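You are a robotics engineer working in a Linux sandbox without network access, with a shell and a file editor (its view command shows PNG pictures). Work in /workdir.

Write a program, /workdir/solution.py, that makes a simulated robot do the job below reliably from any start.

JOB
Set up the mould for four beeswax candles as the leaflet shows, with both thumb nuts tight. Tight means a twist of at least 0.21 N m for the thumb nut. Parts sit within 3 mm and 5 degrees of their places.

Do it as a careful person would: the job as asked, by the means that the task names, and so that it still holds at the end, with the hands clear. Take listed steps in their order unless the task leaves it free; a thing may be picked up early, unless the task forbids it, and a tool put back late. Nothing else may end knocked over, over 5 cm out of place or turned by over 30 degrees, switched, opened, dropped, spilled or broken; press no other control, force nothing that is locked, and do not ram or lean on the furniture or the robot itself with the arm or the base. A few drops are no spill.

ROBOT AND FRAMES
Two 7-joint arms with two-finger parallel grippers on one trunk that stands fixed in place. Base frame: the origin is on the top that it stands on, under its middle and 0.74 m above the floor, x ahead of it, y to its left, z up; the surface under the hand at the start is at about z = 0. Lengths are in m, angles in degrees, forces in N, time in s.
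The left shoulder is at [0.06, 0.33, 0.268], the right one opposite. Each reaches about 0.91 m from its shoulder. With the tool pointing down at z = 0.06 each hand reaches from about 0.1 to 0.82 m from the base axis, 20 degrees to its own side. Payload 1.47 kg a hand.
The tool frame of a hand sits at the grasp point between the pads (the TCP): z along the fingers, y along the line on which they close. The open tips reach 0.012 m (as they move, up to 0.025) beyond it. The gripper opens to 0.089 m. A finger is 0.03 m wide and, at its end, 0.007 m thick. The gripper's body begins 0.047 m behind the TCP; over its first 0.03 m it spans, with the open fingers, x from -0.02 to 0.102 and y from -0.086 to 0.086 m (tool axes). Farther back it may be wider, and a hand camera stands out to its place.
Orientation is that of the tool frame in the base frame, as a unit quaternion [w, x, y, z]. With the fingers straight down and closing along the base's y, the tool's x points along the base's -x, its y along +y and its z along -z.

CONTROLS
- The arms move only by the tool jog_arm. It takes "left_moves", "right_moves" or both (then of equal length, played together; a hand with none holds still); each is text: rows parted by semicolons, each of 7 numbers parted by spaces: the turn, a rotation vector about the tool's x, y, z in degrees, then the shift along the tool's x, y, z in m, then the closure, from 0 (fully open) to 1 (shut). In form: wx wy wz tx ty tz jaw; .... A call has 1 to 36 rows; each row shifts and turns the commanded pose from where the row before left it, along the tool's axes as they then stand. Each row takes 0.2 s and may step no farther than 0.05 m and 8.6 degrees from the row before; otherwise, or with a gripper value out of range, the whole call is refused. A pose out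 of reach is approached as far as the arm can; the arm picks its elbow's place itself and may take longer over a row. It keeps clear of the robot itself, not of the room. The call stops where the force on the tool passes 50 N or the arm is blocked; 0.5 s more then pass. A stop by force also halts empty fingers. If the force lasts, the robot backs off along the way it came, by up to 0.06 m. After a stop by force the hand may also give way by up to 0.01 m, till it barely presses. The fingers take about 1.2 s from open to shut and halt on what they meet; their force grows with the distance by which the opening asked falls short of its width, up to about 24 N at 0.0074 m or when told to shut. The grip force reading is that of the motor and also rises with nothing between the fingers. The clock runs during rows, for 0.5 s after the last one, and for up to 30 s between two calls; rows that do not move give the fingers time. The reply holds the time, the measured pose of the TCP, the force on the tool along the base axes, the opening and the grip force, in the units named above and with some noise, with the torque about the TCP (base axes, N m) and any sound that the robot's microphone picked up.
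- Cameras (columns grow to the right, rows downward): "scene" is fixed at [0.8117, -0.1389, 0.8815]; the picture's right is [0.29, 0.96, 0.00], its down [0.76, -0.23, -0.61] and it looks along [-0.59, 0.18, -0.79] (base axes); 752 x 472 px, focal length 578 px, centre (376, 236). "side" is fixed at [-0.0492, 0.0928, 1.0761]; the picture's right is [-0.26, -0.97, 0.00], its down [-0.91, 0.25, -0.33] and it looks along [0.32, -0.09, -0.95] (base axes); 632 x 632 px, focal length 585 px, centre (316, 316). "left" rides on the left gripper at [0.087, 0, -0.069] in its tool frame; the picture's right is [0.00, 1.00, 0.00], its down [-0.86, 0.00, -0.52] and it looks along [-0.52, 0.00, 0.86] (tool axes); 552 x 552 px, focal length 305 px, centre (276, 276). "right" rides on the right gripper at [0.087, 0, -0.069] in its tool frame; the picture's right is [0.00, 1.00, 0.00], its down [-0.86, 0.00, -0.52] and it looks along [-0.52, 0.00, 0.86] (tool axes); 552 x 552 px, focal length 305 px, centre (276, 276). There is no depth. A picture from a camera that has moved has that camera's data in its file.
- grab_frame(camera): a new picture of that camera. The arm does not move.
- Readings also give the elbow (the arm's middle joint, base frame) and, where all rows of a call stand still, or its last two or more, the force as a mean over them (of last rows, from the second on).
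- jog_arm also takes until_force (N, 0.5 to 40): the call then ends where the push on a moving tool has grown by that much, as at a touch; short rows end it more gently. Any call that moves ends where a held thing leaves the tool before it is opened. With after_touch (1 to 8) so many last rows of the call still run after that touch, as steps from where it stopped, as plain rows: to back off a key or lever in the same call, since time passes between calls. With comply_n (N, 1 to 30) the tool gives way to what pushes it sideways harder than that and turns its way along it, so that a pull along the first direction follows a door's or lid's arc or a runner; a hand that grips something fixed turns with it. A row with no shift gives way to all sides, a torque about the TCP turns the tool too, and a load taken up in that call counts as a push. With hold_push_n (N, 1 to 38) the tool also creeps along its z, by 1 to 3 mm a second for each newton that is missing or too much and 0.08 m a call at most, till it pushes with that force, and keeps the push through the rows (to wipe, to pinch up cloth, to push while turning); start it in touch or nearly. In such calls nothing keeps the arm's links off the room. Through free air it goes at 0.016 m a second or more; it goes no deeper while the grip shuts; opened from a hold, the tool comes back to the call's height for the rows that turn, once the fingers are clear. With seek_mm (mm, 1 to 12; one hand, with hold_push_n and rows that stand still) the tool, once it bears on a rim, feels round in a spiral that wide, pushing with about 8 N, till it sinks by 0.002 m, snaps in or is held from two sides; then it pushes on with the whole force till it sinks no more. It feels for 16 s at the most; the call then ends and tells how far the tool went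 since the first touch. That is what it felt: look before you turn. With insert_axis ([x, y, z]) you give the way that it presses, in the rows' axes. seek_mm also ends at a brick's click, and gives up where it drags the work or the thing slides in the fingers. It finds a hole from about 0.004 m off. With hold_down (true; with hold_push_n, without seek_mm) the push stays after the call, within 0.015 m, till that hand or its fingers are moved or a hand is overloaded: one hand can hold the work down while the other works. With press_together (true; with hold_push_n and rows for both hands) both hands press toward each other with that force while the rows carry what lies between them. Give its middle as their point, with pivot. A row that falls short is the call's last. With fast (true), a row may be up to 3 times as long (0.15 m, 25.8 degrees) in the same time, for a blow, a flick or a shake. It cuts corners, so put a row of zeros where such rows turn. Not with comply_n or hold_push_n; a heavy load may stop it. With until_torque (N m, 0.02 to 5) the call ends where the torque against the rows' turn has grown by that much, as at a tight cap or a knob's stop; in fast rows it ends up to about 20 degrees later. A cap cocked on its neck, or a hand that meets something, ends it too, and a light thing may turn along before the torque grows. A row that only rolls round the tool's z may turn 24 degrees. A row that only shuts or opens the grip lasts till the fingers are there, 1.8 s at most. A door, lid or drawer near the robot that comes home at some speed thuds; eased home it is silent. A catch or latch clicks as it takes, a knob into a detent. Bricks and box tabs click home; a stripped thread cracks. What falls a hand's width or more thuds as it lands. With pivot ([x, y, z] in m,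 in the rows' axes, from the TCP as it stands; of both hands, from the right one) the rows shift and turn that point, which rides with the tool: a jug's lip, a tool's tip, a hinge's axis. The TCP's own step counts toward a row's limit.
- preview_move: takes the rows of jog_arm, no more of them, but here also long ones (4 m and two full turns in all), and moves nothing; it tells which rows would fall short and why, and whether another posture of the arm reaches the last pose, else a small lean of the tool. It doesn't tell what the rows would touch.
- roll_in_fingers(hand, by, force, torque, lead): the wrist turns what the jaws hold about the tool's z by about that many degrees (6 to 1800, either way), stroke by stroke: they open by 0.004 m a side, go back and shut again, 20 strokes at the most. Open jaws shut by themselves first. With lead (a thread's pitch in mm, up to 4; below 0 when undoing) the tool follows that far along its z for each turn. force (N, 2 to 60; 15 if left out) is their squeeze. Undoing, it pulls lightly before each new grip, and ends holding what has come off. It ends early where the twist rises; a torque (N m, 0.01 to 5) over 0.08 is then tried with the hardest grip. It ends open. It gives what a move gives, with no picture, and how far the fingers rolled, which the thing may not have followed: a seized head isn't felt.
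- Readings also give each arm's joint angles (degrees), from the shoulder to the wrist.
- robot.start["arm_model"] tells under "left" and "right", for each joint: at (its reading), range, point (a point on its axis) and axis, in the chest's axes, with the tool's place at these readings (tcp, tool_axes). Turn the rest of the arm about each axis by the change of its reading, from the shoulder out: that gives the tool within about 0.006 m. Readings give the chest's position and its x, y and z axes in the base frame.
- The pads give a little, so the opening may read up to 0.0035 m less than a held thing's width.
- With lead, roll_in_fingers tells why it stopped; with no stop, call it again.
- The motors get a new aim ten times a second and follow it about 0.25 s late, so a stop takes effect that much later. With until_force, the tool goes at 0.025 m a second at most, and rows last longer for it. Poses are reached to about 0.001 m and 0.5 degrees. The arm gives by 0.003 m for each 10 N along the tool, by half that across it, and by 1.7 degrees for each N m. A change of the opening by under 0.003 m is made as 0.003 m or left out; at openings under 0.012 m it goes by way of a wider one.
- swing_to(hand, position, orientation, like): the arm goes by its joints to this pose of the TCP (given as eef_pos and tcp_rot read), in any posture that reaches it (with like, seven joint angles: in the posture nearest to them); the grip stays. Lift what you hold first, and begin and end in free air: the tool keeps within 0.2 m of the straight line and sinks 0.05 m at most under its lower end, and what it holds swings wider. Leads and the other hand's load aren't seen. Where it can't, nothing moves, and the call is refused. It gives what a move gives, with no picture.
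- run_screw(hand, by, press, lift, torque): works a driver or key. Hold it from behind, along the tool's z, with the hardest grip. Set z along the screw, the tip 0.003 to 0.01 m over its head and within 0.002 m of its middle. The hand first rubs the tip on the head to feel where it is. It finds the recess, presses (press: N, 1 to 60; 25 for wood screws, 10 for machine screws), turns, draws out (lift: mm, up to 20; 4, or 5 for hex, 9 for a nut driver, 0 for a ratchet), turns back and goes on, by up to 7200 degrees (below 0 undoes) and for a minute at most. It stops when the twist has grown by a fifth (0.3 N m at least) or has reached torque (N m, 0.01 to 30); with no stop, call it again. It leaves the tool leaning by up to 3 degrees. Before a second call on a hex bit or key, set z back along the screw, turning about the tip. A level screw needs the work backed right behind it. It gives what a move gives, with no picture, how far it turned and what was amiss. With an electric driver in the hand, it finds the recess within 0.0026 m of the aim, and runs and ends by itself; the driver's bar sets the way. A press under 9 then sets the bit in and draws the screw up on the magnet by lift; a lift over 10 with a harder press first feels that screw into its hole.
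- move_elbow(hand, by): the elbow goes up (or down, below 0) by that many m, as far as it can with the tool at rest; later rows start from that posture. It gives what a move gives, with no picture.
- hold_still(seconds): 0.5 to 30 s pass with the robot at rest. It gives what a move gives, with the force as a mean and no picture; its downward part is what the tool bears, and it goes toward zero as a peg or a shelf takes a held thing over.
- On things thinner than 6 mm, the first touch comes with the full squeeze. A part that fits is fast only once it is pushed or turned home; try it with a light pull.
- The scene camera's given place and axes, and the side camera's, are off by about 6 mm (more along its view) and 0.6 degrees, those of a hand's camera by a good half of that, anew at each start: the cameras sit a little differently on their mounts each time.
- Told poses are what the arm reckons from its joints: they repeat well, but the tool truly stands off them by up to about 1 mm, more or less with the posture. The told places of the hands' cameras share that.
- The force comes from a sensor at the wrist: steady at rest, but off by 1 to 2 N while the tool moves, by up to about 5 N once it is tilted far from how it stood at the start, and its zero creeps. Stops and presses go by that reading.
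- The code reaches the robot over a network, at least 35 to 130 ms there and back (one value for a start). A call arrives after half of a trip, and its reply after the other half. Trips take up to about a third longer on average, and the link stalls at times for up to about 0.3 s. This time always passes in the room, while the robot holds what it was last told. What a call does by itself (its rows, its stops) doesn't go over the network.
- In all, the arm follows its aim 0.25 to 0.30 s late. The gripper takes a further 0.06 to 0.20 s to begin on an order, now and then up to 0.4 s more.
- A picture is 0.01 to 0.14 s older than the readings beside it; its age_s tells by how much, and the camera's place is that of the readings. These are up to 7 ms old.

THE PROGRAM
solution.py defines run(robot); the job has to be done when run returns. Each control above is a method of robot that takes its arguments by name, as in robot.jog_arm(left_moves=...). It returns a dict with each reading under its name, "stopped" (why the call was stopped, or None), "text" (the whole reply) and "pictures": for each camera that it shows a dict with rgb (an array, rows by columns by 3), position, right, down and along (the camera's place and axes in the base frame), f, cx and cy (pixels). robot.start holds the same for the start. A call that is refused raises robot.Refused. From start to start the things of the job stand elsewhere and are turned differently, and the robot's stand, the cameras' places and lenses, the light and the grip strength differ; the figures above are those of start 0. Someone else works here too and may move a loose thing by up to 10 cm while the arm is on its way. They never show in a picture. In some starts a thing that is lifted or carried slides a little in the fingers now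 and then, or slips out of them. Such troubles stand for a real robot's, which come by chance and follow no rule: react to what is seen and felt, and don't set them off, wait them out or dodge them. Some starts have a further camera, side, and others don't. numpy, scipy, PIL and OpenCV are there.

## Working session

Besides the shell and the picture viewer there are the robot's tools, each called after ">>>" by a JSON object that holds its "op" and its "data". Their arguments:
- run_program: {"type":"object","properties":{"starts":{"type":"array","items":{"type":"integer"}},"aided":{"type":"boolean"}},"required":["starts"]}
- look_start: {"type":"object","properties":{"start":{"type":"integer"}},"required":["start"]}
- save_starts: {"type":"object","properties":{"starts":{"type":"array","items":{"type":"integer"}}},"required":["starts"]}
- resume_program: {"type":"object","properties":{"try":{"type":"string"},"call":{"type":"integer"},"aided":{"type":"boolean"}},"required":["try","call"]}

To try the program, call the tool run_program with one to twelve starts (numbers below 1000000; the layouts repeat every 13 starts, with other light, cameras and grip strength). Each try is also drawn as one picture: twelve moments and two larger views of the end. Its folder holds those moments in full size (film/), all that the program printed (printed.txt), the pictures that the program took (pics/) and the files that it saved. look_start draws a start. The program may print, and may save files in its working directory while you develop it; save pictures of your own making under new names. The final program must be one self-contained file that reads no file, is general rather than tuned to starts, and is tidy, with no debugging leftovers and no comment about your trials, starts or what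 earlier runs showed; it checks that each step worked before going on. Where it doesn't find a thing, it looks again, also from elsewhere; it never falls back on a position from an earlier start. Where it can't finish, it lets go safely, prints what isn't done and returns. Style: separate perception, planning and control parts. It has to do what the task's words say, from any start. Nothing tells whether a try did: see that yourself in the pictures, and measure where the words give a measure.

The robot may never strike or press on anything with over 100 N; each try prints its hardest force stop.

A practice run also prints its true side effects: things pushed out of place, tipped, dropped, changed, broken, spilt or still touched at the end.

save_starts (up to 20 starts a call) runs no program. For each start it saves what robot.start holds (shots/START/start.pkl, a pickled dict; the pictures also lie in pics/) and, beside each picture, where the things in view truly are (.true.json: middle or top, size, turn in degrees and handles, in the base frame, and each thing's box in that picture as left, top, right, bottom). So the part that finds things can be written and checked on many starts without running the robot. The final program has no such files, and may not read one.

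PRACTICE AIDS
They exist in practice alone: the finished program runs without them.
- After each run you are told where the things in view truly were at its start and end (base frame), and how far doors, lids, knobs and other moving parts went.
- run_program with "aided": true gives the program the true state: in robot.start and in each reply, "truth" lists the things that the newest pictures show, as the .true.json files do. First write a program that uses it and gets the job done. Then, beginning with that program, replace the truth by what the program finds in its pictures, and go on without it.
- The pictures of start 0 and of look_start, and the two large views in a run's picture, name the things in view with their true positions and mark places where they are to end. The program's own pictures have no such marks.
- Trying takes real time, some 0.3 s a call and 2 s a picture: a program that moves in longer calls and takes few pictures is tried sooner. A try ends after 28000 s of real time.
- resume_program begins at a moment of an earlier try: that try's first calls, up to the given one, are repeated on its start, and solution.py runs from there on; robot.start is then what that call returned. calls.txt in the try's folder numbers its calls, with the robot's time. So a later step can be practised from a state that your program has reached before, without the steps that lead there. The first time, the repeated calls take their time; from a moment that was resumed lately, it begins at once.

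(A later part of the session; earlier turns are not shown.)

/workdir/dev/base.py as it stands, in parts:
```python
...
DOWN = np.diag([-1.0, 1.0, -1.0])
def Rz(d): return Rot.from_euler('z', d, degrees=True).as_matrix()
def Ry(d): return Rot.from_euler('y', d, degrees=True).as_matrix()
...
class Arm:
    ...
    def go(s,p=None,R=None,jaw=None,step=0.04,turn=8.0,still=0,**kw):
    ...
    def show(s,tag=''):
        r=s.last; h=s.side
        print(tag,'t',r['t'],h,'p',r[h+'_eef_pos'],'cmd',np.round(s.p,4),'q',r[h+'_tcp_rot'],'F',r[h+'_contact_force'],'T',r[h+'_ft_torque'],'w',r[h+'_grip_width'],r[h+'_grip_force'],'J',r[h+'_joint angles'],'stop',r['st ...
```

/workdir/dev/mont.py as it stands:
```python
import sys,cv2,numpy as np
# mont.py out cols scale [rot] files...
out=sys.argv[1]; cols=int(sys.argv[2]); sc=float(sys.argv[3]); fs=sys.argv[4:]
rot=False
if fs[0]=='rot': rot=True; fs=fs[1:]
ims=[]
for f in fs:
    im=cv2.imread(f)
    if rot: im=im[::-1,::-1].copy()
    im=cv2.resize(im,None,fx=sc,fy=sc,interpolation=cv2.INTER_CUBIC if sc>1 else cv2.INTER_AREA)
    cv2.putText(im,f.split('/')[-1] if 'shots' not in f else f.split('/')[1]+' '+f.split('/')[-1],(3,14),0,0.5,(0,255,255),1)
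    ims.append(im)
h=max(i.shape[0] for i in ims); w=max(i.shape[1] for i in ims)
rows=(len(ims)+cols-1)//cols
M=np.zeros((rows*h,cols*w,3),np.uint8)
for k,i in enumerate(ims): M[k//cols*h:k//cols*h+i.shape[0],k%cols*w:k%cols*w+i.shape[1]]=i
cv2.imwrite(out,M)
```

View /workdir/v/a.png

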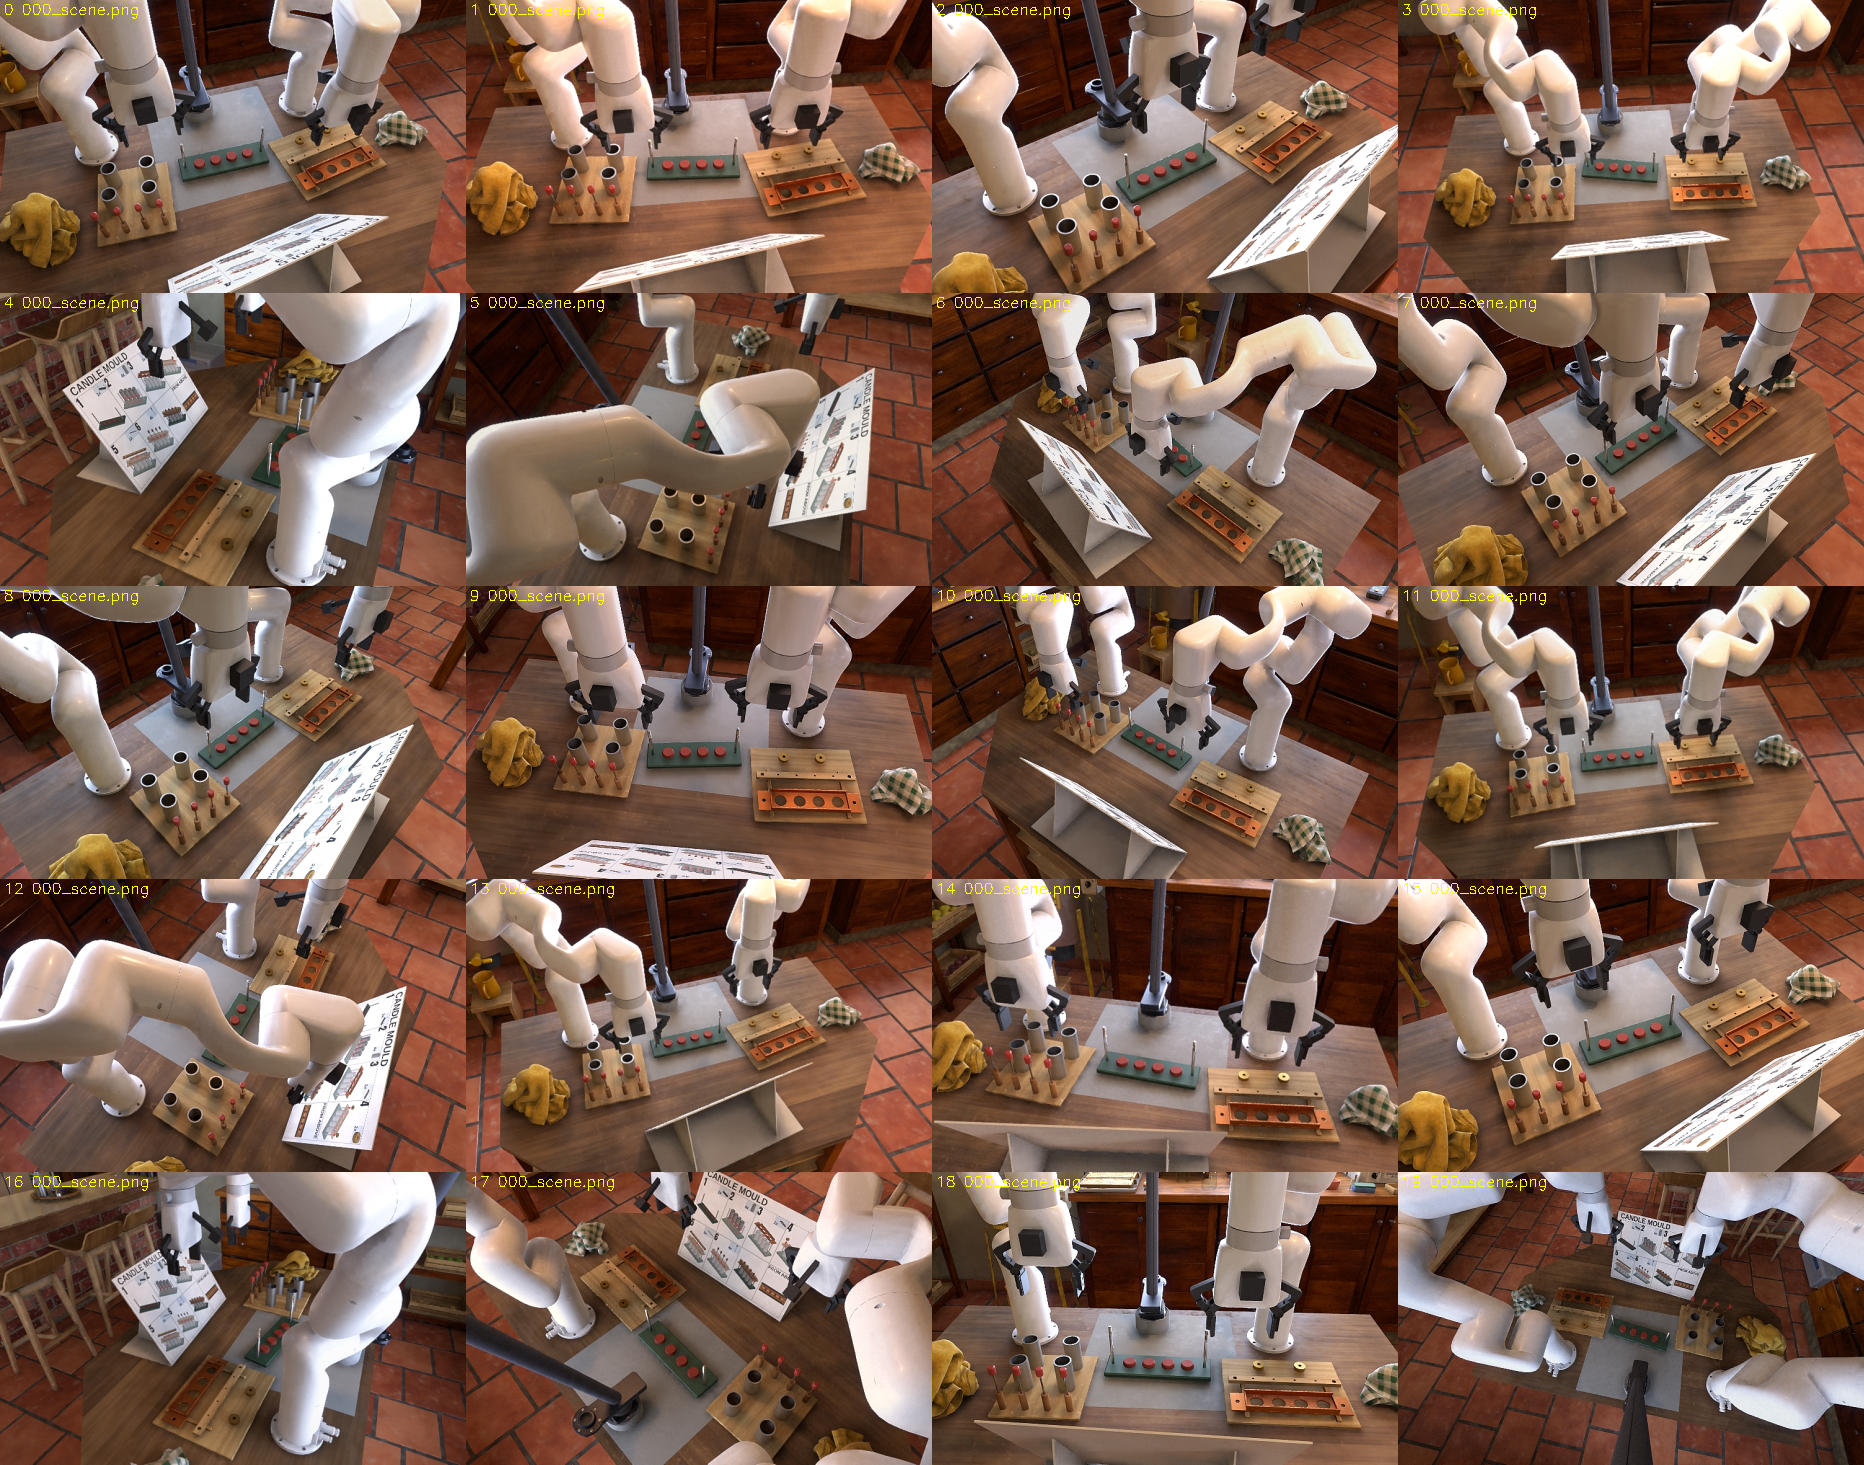

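View /workdir/v/b.png

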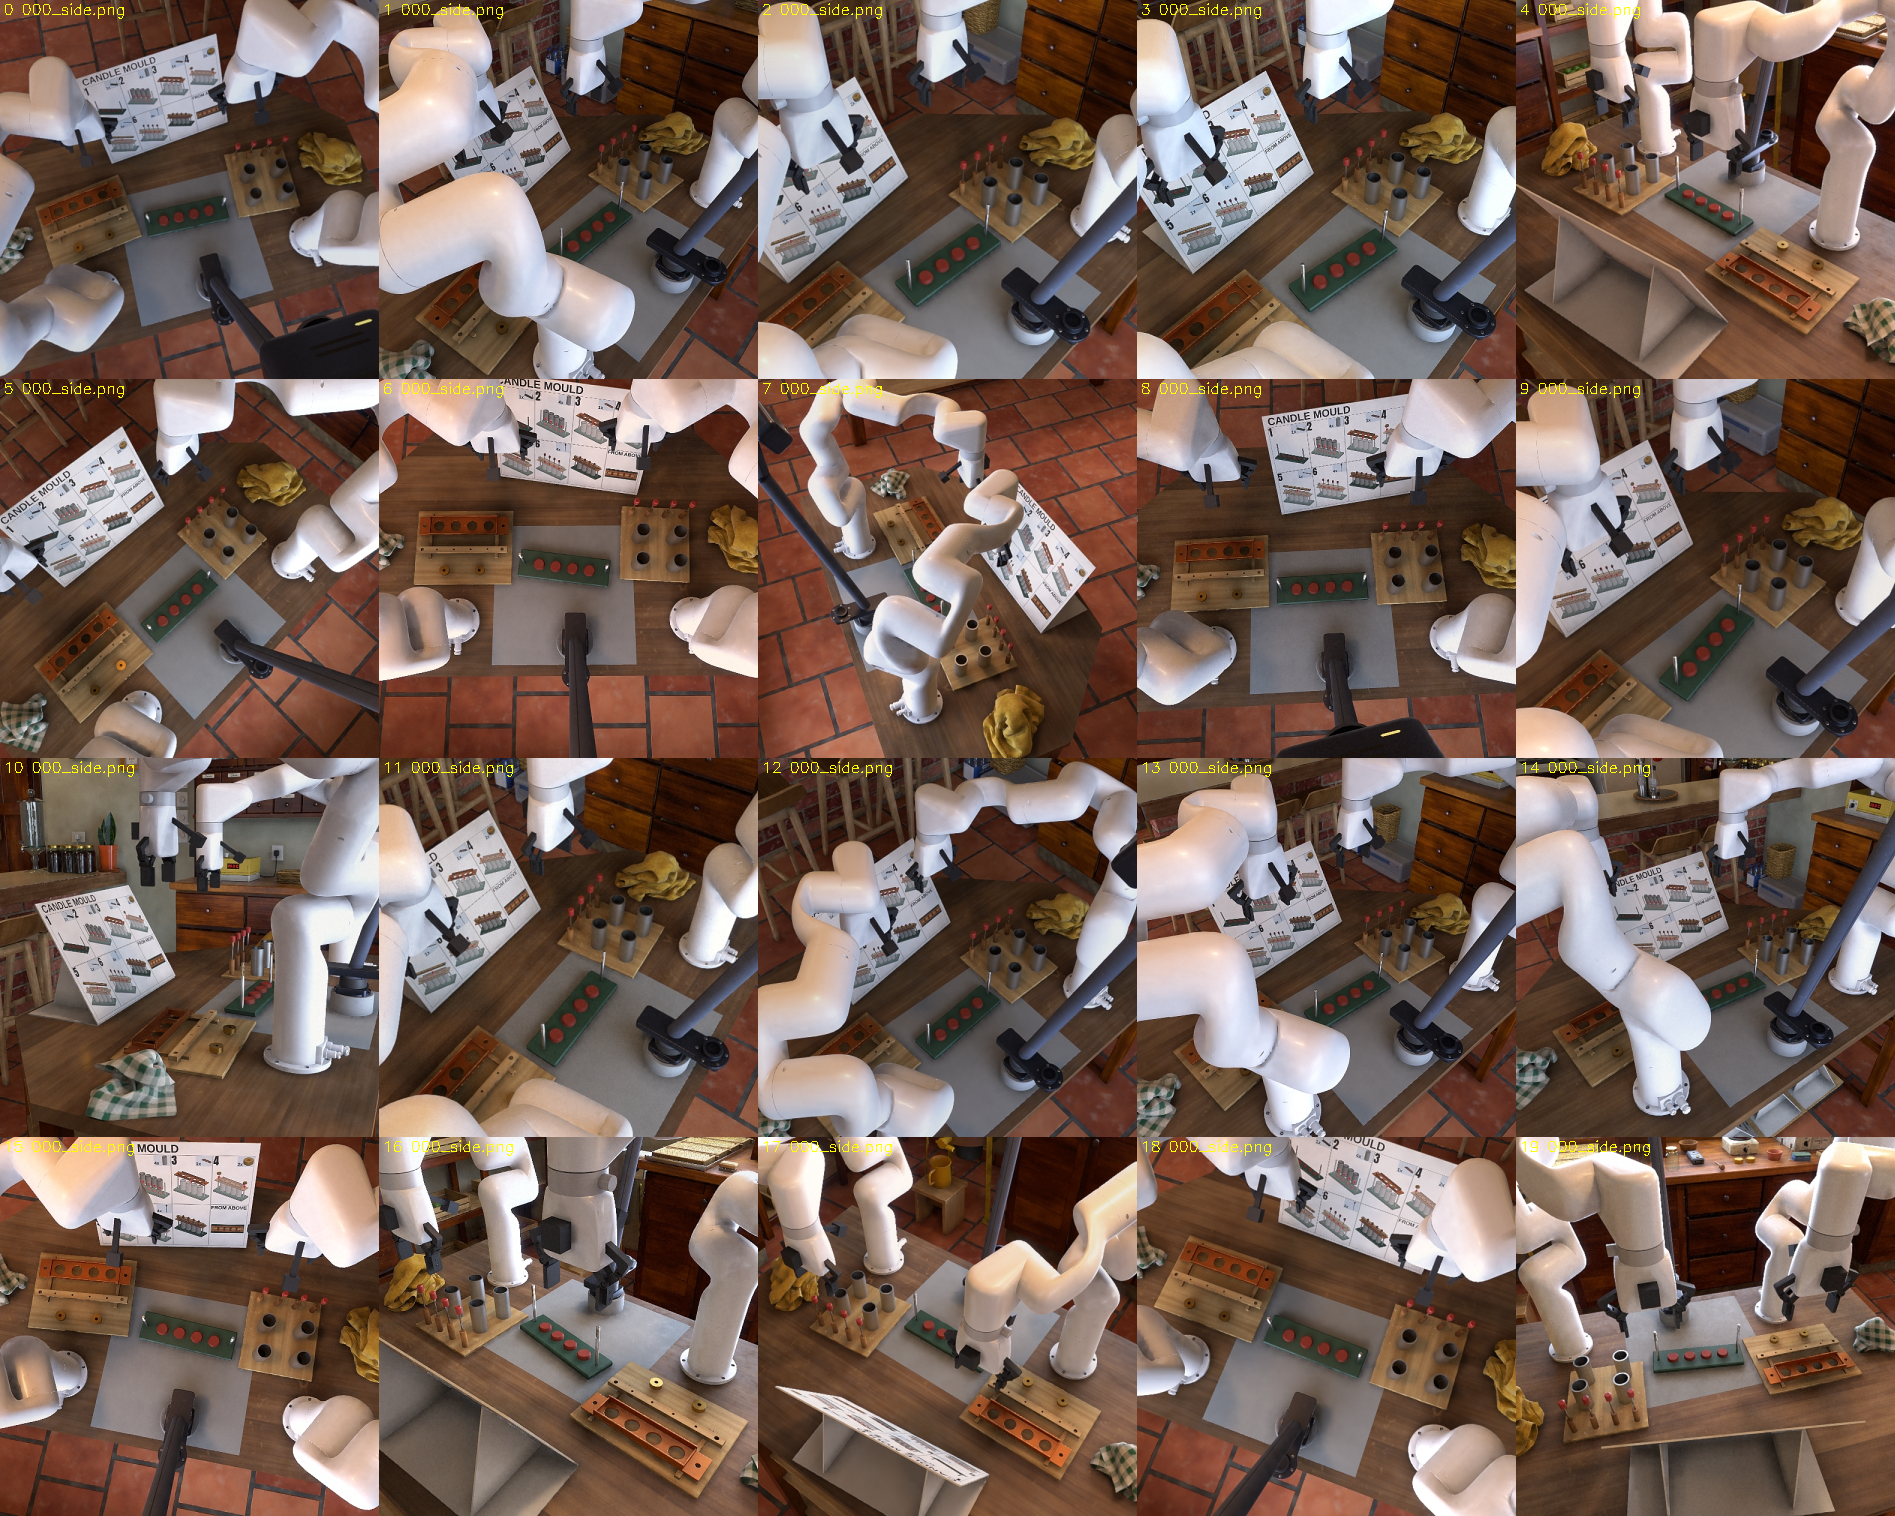

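```bash
cd /workdir; cat > dev/kin.py <<'EOF'
import numpy as np
from scipy.spatial.transform import Rotation as Rot
class Kin:
    def __init__(s,start,side):
        m=start['arm_model'][side]
        s.at=np.array(m['at']); s.lim=np.array(m['range']); s.pt=np.array(m['point']); s.ax=np.array(m['axis'])
        s.ax/=np.linalg.norm(s.ax,axis=1)[:,None]
        s.tcp=np.array(m['tcp']); s.R0=np.array(m['tool_axes']).T
        s.c=np.array(start['chest position'])
    def fk(s,q):
        R=np.eye(3); t=np.zeros(3); P=[];A=[]
        for i in range(7):
            P.append(R@s.pt[i]+t+s.c); A.append(R@s.ax[i])
            Ri=Rot.from_rotvec(s.ax[i]*np.radians(q[i]-s.at[i])).as_matrix()
            t=t+R@(s.pt[i]-Ri@s.pt[i]); R=R@Ri
        return R@s.tcp+t+s.c, R@s.R0, np.array(P), np.array(A)
    def ik(s,p,R,q0,it=100,pull=None):
        q=np.array(q0,float)
        for k in range(it):
            cp,cR,P,A=s.fk(q)
            e=np.r_[p-cp, 0.3*Rot.from_matrix(R@cR.T).as_rotvec()]
            J=np.vstack([np.cross(A,cp-P).T,0.3*A.T])
            Ji=J.T@np.linalg.inv(J@J.T+1e-5*np.eye(6))
            dq=np.degrees(Ji@e)
            if pull is not None and k<it-10: dq+=(np.eye(7)-Ji@J)@(0.3*(pull-q))
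            elif np.linalg.norm(e)<1e-5: break
            dq*=min(1,15/max(1e-9,np.abs(dq).max()))
            q=np.clip(q+dq,s.lim[:,0],s.lim[:,1])
        return q,np.linalg.norm(e)
EOF
cat > dev/k1.py <<'EOF'
import pickle,sys
sys.path.insert(0,'dev')
from base import *; from kin import *
np.set_printoptions(precision=3,suppress=True,linewidth=200)
st=pickle.load(open('shots/0/start.pkl','rb'))
for side,sg in (('left',1),('right',-1)):
    K=Kin(st,side)
    print(side,K.fk(np.zeros(7)))
    print(K.fk([44.3, -19.9, 11.2, 141.3, 4.5, 58.3, -127.6])[:2])
    pts=[[0.2,0.375,0.02],[0.2,0.27,0.02],[0.26,0.32,0.025],[0.34,0.32,0.03],[0.22,0.14,0.11],[0.22,0.02,0.11],[0.22,-0.09,0.11]] if sg>0 else [[0.208,-0.28,0.08],[0.208,-0.18,0.08],[0.35,-0.32,0.115],[0.22,0.09,0.11],[0.22,-0.05,0.11],[0.2,0.27,0.02],[0.2,0.375,0.02]]
    for p in pts:
        for yaw in (0,90,180,270):
            q0=np.array([30,0,0,130,0,50,-150+yaw])
            q,e=K.ik(np.array(p),Rz(sg*yaw)@DOWN,q0,pull=q0)
            print(p,yaw,q.round(0),round(e,4))
EOF
python3 dev/k1.py
```

```text
left (array([-0.041,  0.33 ,  1.15 ]), array([[-1., -0., -0.],
       [ 0., -1., -0.],
       [-0., -0.,  1.]]), array([[ 0.06 ,  0.33 ,  0.268],
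       [ 0.06 ,  0.33 ,  0.268],
       [ 0.06 ,  0.33 ,  0.561],
       [ 0.112,  0.33 ,  0.561],
       [ 0.035,  0.33 ,  0.903],
       [ 0.035,  0.33 ,  0.903],
       [-0.041,  0.33 ,  1.   ]]), array([[ 0.,  0., -1.],
       [-0.,  1.,  0.],
       [ 0., -0., -1.],
       [-0.,  1.,  0.],
       [ 0.,  0., -1.],
       [-0.,  1.,  0.],
       [ 0.,  0., -1.]]))
(array([0.26 , 0.031, 0.2  ]), array([[-1.   ,  0.001, -0.   ],
       [ 0.001,  1.   , -0.001],
       [ 0.   , -0.001, -1.   ]]))
[0.2, 0.375, 0.02] 0 [ -43. -109. -101.  181.  -90.  109. -175.] 0.2565
[0.2, 0.375, 0.02] 90 [ -31. -116.  -13.  181.  -10.  102. -113.] 0.1838
[0.2, 0.375, 0.02] 180 [ -31. -116.  -13.  181.  -10.  102.  -23.] 0.1841
[0.2, 0.375, 0.02] 270 [ -31. -116.  -13.  181.  -10.  102.   67.] 0.1841
[0.2, 0.27, 0.02] 0 [  21. -116.   -5.  181.   -4.   97. -157.] 0.1967
[0.2, 0.27, 0.02] 90 [  21. -116.   -4.  181.   -4.   97.  -67.] 0.1968
[0.2, 0.27, 0.02] 180 [  21. -116.   -5.  181.   -4.   97.   23.] 0.197
[0.2, 0.27, 0.02] 270 [  21. -116.   -5.  181.   -4.   97.  113.] 0.1969
[0.26, 0.32, 0.025] 0 [  10.  -27.  -13.  181.  -14.   25. -169.] 0.0201
[0.26, 0.32, 0.025] 90 [ 10. -27. -13. 181. -14.  25. -79.] 0.0201
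[0.26, 0.32, 0.025] 180 [ 10. -27. -13. 181. -14.  25.  11.] 0.0197
[0.26, 0.32, 0.025] 270 [ 10. -27. -13. 181. -14.  25. 101.] 0.0198
[0.34, 0.32, 0.03] 0 [  16.  -10.  -16.  167.   -7.   22. -173.] 0.0
[0.34, 0.32, 0.03] 90 [ 16. -10. -16. 167.  -7.  22. -83.] 0.0
[0.34, 0.32, 0.03] 180 [ 16. -10. -16. 167.  -7.  22.   7.] 0.0
[0.34, 0.32, 0.03] 270 [ 16. -10. -16. 167.  -7.  22.  97.] 0.0
[0.22, 0.14, 0.11] 0 [  42.  -36.   10.  169.    8.   47. -136.] 0.0
[0.22, 0.14, 0.11] 90 [ 42. -36.  10. 169.   8.  47. -46.] 0.0
[0.22, 0.14, 0.11] 180 [ 42. -36.  10. 169.   8.  47.  44.] 0.0
[0.22, 0.14, 0.11] 270 [ 41. -36.  10. 169.   8.  47. 134.] 0.0
[0.22, 0.02, 0.11] 0 [  44.  -13.   19.  151.    6.   41. -122.] 0.0
[0.22, 0.02, 0.11] 90 [ 44. -13.  19. 151.   6.  41. -32.] 0.0
[0.22, 0.02, 0.11] 180 [ 44. -13.  19. 151.   6.  41.  58.] 0.0
[0.22, 0.02, 0.11] 270 [ 44. -13.  19. 151.   6.  41. 148.] 0.0
[0.22, -0.09, 0.11] 0 [  53.    6.   17.  131.   -3.   43. -109.] 0.0
[0.22, -0.09, 0.11] 90 [ 53.   6.  17. 131.  -3.  43. -19.] 0.0
[0.22, -0.09, 0.11] 180 [ 53.   6.  17. 131.  -3.  43.  71.] 0.0
[0.22, -0.09, 0.11] 270 [ 53.   6.  17. 131.  -3.  43. 161.] 0.0
right (array([-0.041, -0.33 ,  1.15 ]), array([[-1., -0.,  0.],
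       [ 0., -1., -0.],
       [ 0., -0.,  1.]]), array([[ 0.06 , -0.33 ,  0.268],
       [ 0.06 , -0.33 ,  0.268],
       [ 0.06 , -0.33 ,  0.561],
       [ 0.113, -0.33 ,  0.561],
       [ 0.035, -0.33 ,  0.903],
       [ 0.035, -0.33 ,  0.903],
       [-0.041, -0.33 ,  1.   ]]), array([[ 0.,  0.,  1.],
       [ 0.,  1.,  0.],
       [ 0., -0.,  1.],
       [ 0.,  1.,  0.],
       [-0., -0.,  1.],
       [ 0.,  1.,  0.],
       [ 0., -0.,  1.]]))
(array([ 0.26 , -0.031,  0.2  ]), array([[-1.   , -0.001, -0.   ],
       [-0.001,  1.   ,  0.001],
       [ 0.   ,  0.001, -1.   ]]))
[0.208, -0.28, 0.08] 0 [  21.  -74.   -5.  181.   -6.   66. -158.] 0.077
[0.208, -0.28, 0.08] 90 [ 21. -74.  -5. 181.  -5.  66. -68.] 0.077
[0.208, -0.28, 0.08] 180 [ 21. -74.  -5. 181.  -6.  66.  22.] 0.0769
[0.208, -0.28, 0.08] 270 [ 21. -74.  -5. 181.  -6.  66. 112.] 0.0769
[0.208, -0.18, 0.08] 0 [  41.  -43.    7.  178.    7.   44. -139.] 0.0
[0.208, -0.18, 0.08] 90 [ 41. -43.   7. 178.   7.  44. -49.] 0.0
[0.208, -0.18, 0.08] 180 [ 41. -43.   7. 178.   7.  44.  41.] 0.0
[0.208, -0.18, 0.08] 270 [ 41. -43.   7. 178.   7.  44. 131.] 0.0
[0.35, -0.32, 0.115] 0 [  16.  -26.  -15.  162.  -10.   44. -171.] 0.0
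[0.35, -0.32, 0.115] 90 [ 16. -26. -15. 162. -10.  44. -81.] 0.0
[0.35, -0.32, 0.115] 180 [ 16. -26. -15. 162. -10.  44.   9.] 0.0
[0.35, -0.32, 0.115] 270 [ 16. -26. -15. 162. -10.  44.  99.] 0.0
[0.22, 0.09, 0.11] 0 [  53.    6.   17.  131.   -3.   43. -109.] 0.0
[0.22, 0.09, 0.11] 90 [ 53.   6.  17. 131.  -3.  43. -19.] 0.0
[0.22, 0.09, 0.11] 180 [ 53.   6.  17. 131.  -3.  43.  71.] 0.0
[0.22, 0.09, 0.11] 270 [ 53.   6.  17. 131.  -3.  43. 161.] 0.0
[0.22, -0.05, 0.11] 0 [  44.  -18.   17.  156.    8.   42. -126.] 0.0
[0.22, -0.05, 0.11] 90 [ 44. -18.  17. 156.   8.  42. -36.] 0.0
[0.22, -0.05, 0.11] 180 [ 44. -18.  17. 156.   8.  42.  54.] 0.0
[0.22, -0.05, 0.11] 270 [ 44. -18.  17. 156.   8.  42. 144.] 0.0
[0.2, 0.27, 0.02] 0 [  74.   43.    3.   91.   -3.   47. -101.] 0.0
[0.2, 0.27, 0.02] 90 [ 74.  43.   3.  90.  -3.  47. -11.] 0.0
[0.2, 0.27, 0.02] 180 [74. 43.  3. 90. -3. 47. 79.] 0.0
[0.2, 0.27, 0.02] 270 [ 74.  43.   3.  91.  -3.  47. 169.] 0.0
[0.2, 0.375, 0.02] 0 [  78.   71.    1.   39.   -1.   70. -101.] 0.0
[0.2, 0.375, 0.02] 90 [ 78.  71.   1.  39.  -1.  70. -11.] 0.0
[0.2, 0.375, 0.02] 180 [78. 71.  1. 39. -1. 70. 79.] 0.0
[0.2, 0.375, 0.02] 270 [ 78.  71.   1.  39.  -1.  70. 169.] 0.0
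```

```bash
cd /workdir; cat > dev/t3.py <<'EOF'
import pickle
def run(robot):
    L=Arm(robot,'left'); Rr=Arm(robot,'right')
    log=[]
    def snap(A,tag):
        r=robot.grab_frame(camera=A.side); p=r['pictures'][A.side]
        log.append(dict(tag=tag,side=A.side,pic=p,read={k:v for k,v in A.last.items() if k!='pictures'}))
    def view(A,p,yaw,tilt,tag):
        R=Rz(yaw)@Ry(tilt)@DOWN
        # turn via half steps to keep the way round
        cur=getattr(A,'yaw',0)
        if abs(yaw-cur)>150: A.go(A.p,Rz((yaw+cur)/2)@DOWN)
        A.yaw=yaw
        A.go(p,R,still=2); A.show(tag); snap(A,tag)
    L.go([0.36,0.36,0.28],DOWN)
    Rr.go([0.30,0.02,0.25],DOWN)
    for yaw in (0,-45,-90,-135,-180,-225,-270):
        view(Rr,[0.22,0.024,0.165],yaw,0,'foot')
    view(Rr,[0.26,0.024,0.16],-180,20,'foot')
    view(Rr,[0.33,0.024,0.08],-180,-20,'foot')
    view(Rr,[0.30,0.024,0.2],-180,0,'foot')
    view(Rr,[0.28,-0.06,0.16],-180,0,'stud')
    view(Rr,[0.26,-0.22,0.17],-180,0,'tubes')
    view(Rr,[0.26,-0.22,0.17],-90,0,'tubes')
    view(Rr,[0.29,-0.20,0.15],-90,0,'tubes')
    view(Rr,[0.36,-0.24,0.16],-90,0,'pins')
    view(Rr,[0.36,-0.24,0.16],0,0,'pins')
    view(Rr,[0.36,-0.24,0.17],0,-25,'pins')
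    Rr.go([0.36,-0.3,0.3],DOWN)
    L.go([0.30,0.02,0.25],DOWN)
    for yaw in (0,90,180,270):
        view(L,[0.22,0.024,0.165],yaw,0,'foot')
    view(L,[0.32,0.2,0.18],180,0,'pan')
    view(L,[0.31,0.32,0.10],180,0,'pan')
    view(L,[0.33,0.24,0.07],180,0,'pan')
    view(L,[0.34,0.28,0.07],90,0,'pan')
    view(L,[0.34,0.40,0.07],90,0,'pan')
    view(L,[0.34,0.33,0.10],0,0,'pan')
    view(L,[0.33,0.24,0.06],0,0,'pan')
    view(L,[0.34,0.24,0.06],0,-25,'pan')
    view(L,[0.30,0.29,0.08],0,10,'nut')
    pickle.dump(log,open('log.pkl','wb'))
EOF
cat dev/base.py dev/t3.py > solution.py
```

```text
(no output)
```

>>> {"op": "run_program", "data": {"starts": [0]}}

```text
start 0: the program ran to its end; ended at 82 s after 64 calls; force stops 0; side effects: none; picture: runs/004_start0/film.png
truly, at the start (base frame, m): mould foot middle [0.219, 0.024, 0.063], turned -92.0 degrees; mould tube middle [0.214, -0.189, 0.048], turned -94.0 degrees; wick pin middle [0.365, -0.177, 0.065], turned -94.0 degrees; mould tube middle [0.207, -0.289, 0.048], turned -94.0 degrees; wick pin middle [0.362, -0.226, 0.065], turned -94.0 degrees; mould tube middle [0.294, -0.195, 0.048], turned -94.0 degrees; wick pin middle [0.357, -0.276, 0.065], turned -94.0 degrees; mould tube middle [0.287, -0.295, 0.048], turned -94.0 degrees; wick pin middle [0.354, -0.326, 0.065], turned -94.0 degrees; pouring pan middle [0.343, 0.335, 0.025], turned -82.0 degrees; wick bar middle [0.272, 0.324, 0.021], turned -82.0 degrees; thumb nut middle [0.205, 0.365, 0.015], turned -82.0 degrees; thumb nut middle [0.22, 0.266, 0.015], turned -82.0 degrees; mould pan board middle [0.284, 0.326, 0.008], turned -82.0 degrees; mould leaflet middle [0.579, 0.02, 0.133], turned -83.0 degrees;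 mould tube board middle [0.275, -0.244, 0.027], turned -94.0 degrees
truly, at the end (base frame, m): mould foot middle [0.219, 0.024, 0.063], turned -92.0 degrees; mould tube middle [0.214, -0.189, 0.048], turned -94.0 degrees; wick pin middle [0.365, -0.177, 0.065], turned -94.0 degrees; mould tube middle [0.207, -0.289, 0.048], turned -94.0 degrees; wick pin middle [0.362, -0.226, 0.065], turned -94.0 degrees; mould tube middle [0.294, -0.195, 0.048], turned -94.0 degrees; wick pin middle [0.357, -0.276, 0.065], turned -94.0 degrees; mould tube middle [0.287, -0.295, 0.048], turned -94.0 degrees; wick pin middle [0.354, -0.326, 0.065], turned -94.0 degrees; pouring pan middle [0.343, 0.335, 0.025], turned -82.0 degrees; wick bar middle [0.272, 0.324, 0.021], turned -82.0 degrees; thumb nut middle [0.205, 0.365, 0.015], turned -82.0 degrees; thumb nut middle [0.22, 0.266, 0.015], turned -82.0 degrees; mould pan board middle [0.284, 0.326, 0.008], turned -82.0 degrees; checked napkin middle [0.277, 0.571, 0.025], its own corners [[0.246, 0.574, 0.001], [0.306, 0.498, 0.005], [0.352, 0.575, 0.039], [0.188, 0.604, 0.002]], 20% lying open; mould tube board middle [0.275, -0.244, 0.027], turned -94.0 degrees
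ft p [0.2195, 0.0242, 0.1653] cmd [0.22  0.024 0.165] q [-0.001, -0.706, 0.708, 0.001] F [0.3, 0.2, -0.2] T [-0.04, 0.03, 0.0] w 0.0888 0.1 J [37.0, -21.4, 24.7, 147.2, 11.2, 53.0, -36.8] stop None []
foot t 56.7 left p [0.2197, 0.0239, 0.1653] cmd [0.22  0.024 0.165] q [0.001, 1.0, -0.002, -0.001] F [-0.3, -0.1, 0.2] T [0.02, -0.06, 0.0] w 0.0888 0.1 J [20.0, -25.8, 40.9, 146.9, 20.5, 54.9, 45.6] stop None []
foot t 60.2 left p [0.219, 0.0241, 0.1654] cmd [0.22  0.024 0.165] q [0.001, 0.707, 0.707, -0.001] F [-0.1, 0.6, 0.1] T [-0.09, -0.03, 0.0] w 0.0888 0.0 J [3.1, -35.3, 55.8, 145.8, 33.4, 60.4, 125.3] stop None []
pan t 63.8 left p [0.3194, 0.2, 0.1794] cmd [0.32 0.2  0.18] q [0.001, 1.0, 0.002, -0.002] F [-0.2, 0.2, -0.4] T [-0.03, -0.04, 0.01] w 0.0888 0.2 J [12.6, -34.2, 13.3, 155.1, 8.9, 58.8, 19.2] stop None []
pan t 65.7 left p [0.3092, 0.3201, 0.0996] cmd [0.31 0.32 0.1 ] q [0.001, 1.0, 0.002, -0.001] F [0.0, 0.2, 0.0] T [-0.04, -0.01, 0.0] w 0.0888 0.0 J [1.9, -33.7, 0.4, 170.0, 0.4, 43.7, 2.1] stop None []
pan t 67.4 left p [0.3295, 0.2389, 0.0697] cmd [0.33 0.24 0.07] q [0.001, 1.0, 0.001, 0.0] F [-0.2, 0.4, 0.0] T [-0.06, -0.04, 0.0] w 0.0888 0.0 J [9.9, -18.5, 10.0, 165.5, 6.0, 32.9, 14.5] stop None []
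pan t 70.9 left p [0.3396, 0.2797, 0.0702] cmd [0.34 0.28 0.07] q [-0.001, -0.707, 0.707, 0.0] F [0.1, 0.5, -0.1] T [-0.07, 0.01, 0.0] w 0.0888 0.1 J [19.9, -18.6, -11.3, 165.4, -6.3, 33.2, -75.5] stop None []
pan t 72.6 left p [0.3394, 0.4002, 0.0699] cmd [0.34 0.4  0.07] q [-0.001, -0.707, 0.707, 0.0] F [-0.1, 0.3, -0.4] T [-0.05, -0.02, 0.0] w 0.0888 0.1 J [7.9, -18.8, -25.0, 164.4, -14.1, 33.7, -94.1] stop None []
pan t 76.1 left p [0.3398, 0.3298, 0.0995] cmd [0.34 0.33 0.1 ] q [0.001, 0.0, 1.0, 0.001] F [0.3, 0.3, 0.0] T [-0.05, 0.04, 0.0] w 0.0888 0.1 J [29.0, -29.2, -32.4, 164.0, -22.5, 43.4, -163.2] stop None []
pan t 77.8 left p [0.3293, 0.2394, 0.0595] cmd [0.33 0.24 0.06] q [0.001, 0.0, 1.0, 0.001] F [0.2, 0.2, 0.0] T [-0.04, 0.03, 0.0] w 0.0888 0.0 J [40.7, -17.4, -25.4, 165.7, -14.7, 30.8, -150.9] stop None []
pan t 79.8 left p [0.3393, 0.2396, 0.0595] cmd [0.34 0.24 0.06] q [0.216, -0.002, 0.976, 0.001] F [0.3, 0.2, 0.3] T [-0.03, 0.05, -0.02] w 0.0888 0.1 J [-18.1, -21.2, 26.9, 177.3, -60.1, -6.1, -109.4] stop None []
nut t 82.2 left p [0.2988, 0.2896, 0.08] cmd [0.3  0.29 0.08] q [-0.088, -0.002, 0.996, 0.0] F [-0.1, 0.2, 0.2] T [-0.02, -0.03, 0.0] w 0.0888 0.1 J [42.8, -26.7, -37.9, 163.5, -18.8, 50.0, -156.8] stop None []
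```

```bash
cd /workdir; ls runs/004_start0; cut -c1-260 runs/004_start0/printed.txt | sed 's/ F .* J / J /'; python3 dev/mont.py v/a.png 5 0.7 rot $(ls runs/004_start0/pics/*.png | grep -v 000_ | head -17);  python3 dev/mont.py v/b.png 4 0.9 rot $(ls runs/004_start0/pics/*.png | grep -v 000_ | tail -12)
```

```text
calls.txt
film
film.png
log.pkl
pics
printed.txt
solution.py
foot t 5.0 right p [0.2191, 0.0234, 0.1651] cmd [0.22  0.024 0.165] q [0.0, 0.001, 1.0, 0.0] J [67.2, -10.9, -1.4, 139.6, -0.4, 51.3, -113.9] stop None []
foot t 7.3 right p [0.2192, 0.0237, 0.1652] cmd [0.22  0.024 0.165] q [0.0, 0.381, 0.925, 0.0] J [62.3, -10.9, 3.4, 139.6, 0.8, 51.3, -70.1] stop None []
foot t 9.6 right p [0.2194, 0.0244, 0.1647] cmd [0.22  0.024 0.165] q [0.0, 0.706, 0.708, -0.001] J [57.4, -10.7, 8.2, 139.4, 2.0, 51.4, -26.0] stop None []
foot t 11.9 right p [0.2197, 0.0243, 0.1656] cmd [0.22  0.024 0.165] q [-0.001, 0.923, 0.384, -0.001] J [56.6, -10.9, 8.8, 139.4, 2.3, 51.4, 18.6] stop None []
foot t 14.3 right p [0.2199, 0.0242, 0.1654] cmd [0.22  0.024 0.165] q [-0.002, 1.0, 0.0, -0.001] J [51.5, -11.2, 13.8, 139.5, 3.6, 51.3, 62.8] stop None []
foot t 16.6 right p [0.2197, 0.0242, 0.1652] cmd [0.22  0.024 0.165] q [-0.002, 0.923, -0.384, -0.001] J [46.3, -11.5, 18.9, 139.6, 4.9, 51.2, 106.9] stop None []
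foot t 18.9 right p [0.2197, 0.0241, 0.1652] cmd [0.22  0.024 0.165] q [-0.003, 0.708, -0.706, 0.0] J [40.9, -12.0, 24.3, 139.6, 6.2, 51.3, 150.6] stop None []
foot t 22.4 right p [0.2596, 0.0243, 0.1603] cmd [0.26  0.024 0.16 ] q [-0.002, 0.985, 0.0, 0.174] J [48.6, -12.0, 19.2, 144.2, -22.4, 41.3, 83.7] stop None []
foot t 24.5 right p [0.3299, 0.0246, 0.0803] cmd [0.33  0.024 0.08 ] q [0.0, 0.985, 0.003, -0.174] J [39.3, 17.8, 7.5, 119.5, 14.3, 57.7, 37.1] stop None []
foot t 26.4 right p [0.2991, 0.0242, 0.2002] cmd [0.3   0.024 0.2  ] q [0.0, 1.0, 0.0, 0.002] J [44.7, -6.4, 11.1, 128.6, 1.3, 57.5, 55.0] stop None []
stud t 28.1 right p [0.2796, -0.0597, 0.1598] cmd [ 0.28 -0.06  0.16] q [0.0, 1.0, 0.0, 0.001] J [42.7, -18.6, 8.1, 147.5, 3.2, 50.9, 48.4] stop None []
tubes t 30.2 right p [0.2596, -0.2197, 0.1701] cmd [ 0.26 -0.22  0.17] q [0.0, 1.0, 0.0, 0.001] J [34.3, -50.1, -5.2, 165.8, -4.5, 64.1, 32.9] stop None []
tubes t 33.8 right p [0.2599, -0.2202, 0.1704] cmd [ 0.26 -0.22  0.17] q [0.0, 0.707, 0.707, -0.001] J [55.1, -54.0, -25.1, 164.8, -21.7, 68.1, -41.8] stop None []
tubes t 35.2 right p [0.2899, -0.1998, 0.1506] cmd [ 0.29 -0.2   0.15] q [0.0, 0.708, 0.707, -0.001] J [57.9, -41.6, -28.8, 161.8, -22.1, 58.2, -42.2] stop None []
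pins t 37.0 right p [0.3595, -0.2402, 0.1605] cmd [ 0.36 -0.24  0.16] q [0.0, 0.708, 0.707, -0.001] J [57.5, -33.4, -39.5, 152.5, -24.7, 57.1, -53.0] stop None []
pins t 40.4 right p [0.36, -0.2396, 0.16] cmd [ 0.36 -0.24  0.16] q [0.001, 0.001, 1.0, 0.001] J [74.7, -44.5, -54.3, 151.1, -39.0, 64.6, -131.0] stop None []
pins t 42.4 right p [0.3592, -0.2394, 0.1703] cmd [ 0.36 -0.24  0.17] q [0.217, 0.0, 0.976, 0.0] J [59.0, -57.2, -40.7, 168.4, -61.3, 52.5, -116.4] stop None []
foot t 49.5 left p [0.2195, 0.0237, 0.1654] cmd [0.22  0.024 0.165] q [0.0, 0.001, 1.0, 0.0] J [51.0, -19.9, 11.2, 147.4, 4.8, 52.2, -121.5] stop None []
foot t 53.2 left p [0.2195, 0.0242, 0.1653] cmd [0.22  0.024 0.165] q [-0.001, -0.706, 0.708, 0.001] J [37.0, -21.4, 24.7, 147.2, 11.2, 53.0, -36.8] stop None []
foot t 56.7 left p [0.2197, 0.0239, 0.1653] cmd [0.22  0.024 0.165] q [0.001, 1.0, -0.002, -0.001] J [20.0, -25.8, 40.9, 146.9, 20.5, 54.9, 45.6] stop None []
foot t 60.2 left p [0.219, 0.0241, 0.1654] cmd [0.22  0.024 0.165] q [0.001, 0.707, 0.707, -0.001] J [3.1, -35.3, 55.8, 145.8, 33.4, 60.4, 125.3] stop None []
pan t 63.8 left p [0.3194, 0.2, 0.1794] cmd [0.32 0.2  0.18] q [0.001, 1.0, 0.002, -0.002] J [12.6, -34.2, 13.3, 155.1, 8.9, 58.8, 19.2] stop None []
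pan t 65.7 left p [0.3092, 0.3201, 0.0996] cmd [0.31 0.32 0.1 ] q [0.001, 1.0, 0.002, -0.001] J [1.9, -33.7, 0.4, 170.0, 0.4, 43.7, 2.1] stop None []
pan t 67.4 left p [0.3295, 0.2389, 0.0697] cmd [0.33 0.24 0.07] q [0.001, 1.0, 0.001, 0.0] J [9.9, -18.5, 10.0, 165.5, 6.0, 32.9, 14.5] stop None []
pan t 70.9 left p [0.3396, 0.2797, 0.0702] cmd [0.34 0.28 0.07] q [-0.001, -0.707, 0.707, 0.0] J [19.9, -18.6, -11.3, 165.4, -6.3, 33.2, -75.5] stop None []
pan t 72.6 left p [0.3394, 0.4002, 0.0699] cmd [0.34 0.4  0.07] q [-0.001, -0.707, 0.707, 0.0] J [7.9, -18.8, -25.0, 164.4, -14.1, 33.7, -94.1] stop None []
pan t 76.1 left p [0.3398, 0.3298, 0.0995] cmd [0.34 0.33 0.1 ] q [0.001, 0.0, 1.0, 0.001] J [29.0, -29.2, -32.4, 164.0, -22.5, 43.4, -163.2] stop None []
pan t 77.8 left p [0.3293, 0.2394, 0.0595] cmd [0.33 0.24 0.06] q [0.001, 0.0, 1.0, 0.001] J [40.7, -17.4, -25.4, 165.7, -14.7, 30.8, -150.9] stop None []
pan t 79.8 left p [0.3393, 0.2396, 0.0595] cmd [0.34 0.24 0.06] q [0.216, -0.002, 0.976, 0.001] J [-18.1, -21.2, 26.9, 177.3, -60.1, -6.1, -109.4] stop None []
nut t 82.2 left p [0.2988, 0.2896, 0.08] cmd [0.3  0.29 0.08] q [-0.088, -0.002, 0.996, 0.0] J [42.8, -26.7, -37.9, 163.5, -18.8, 50.0, -156.8] stop None []
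```

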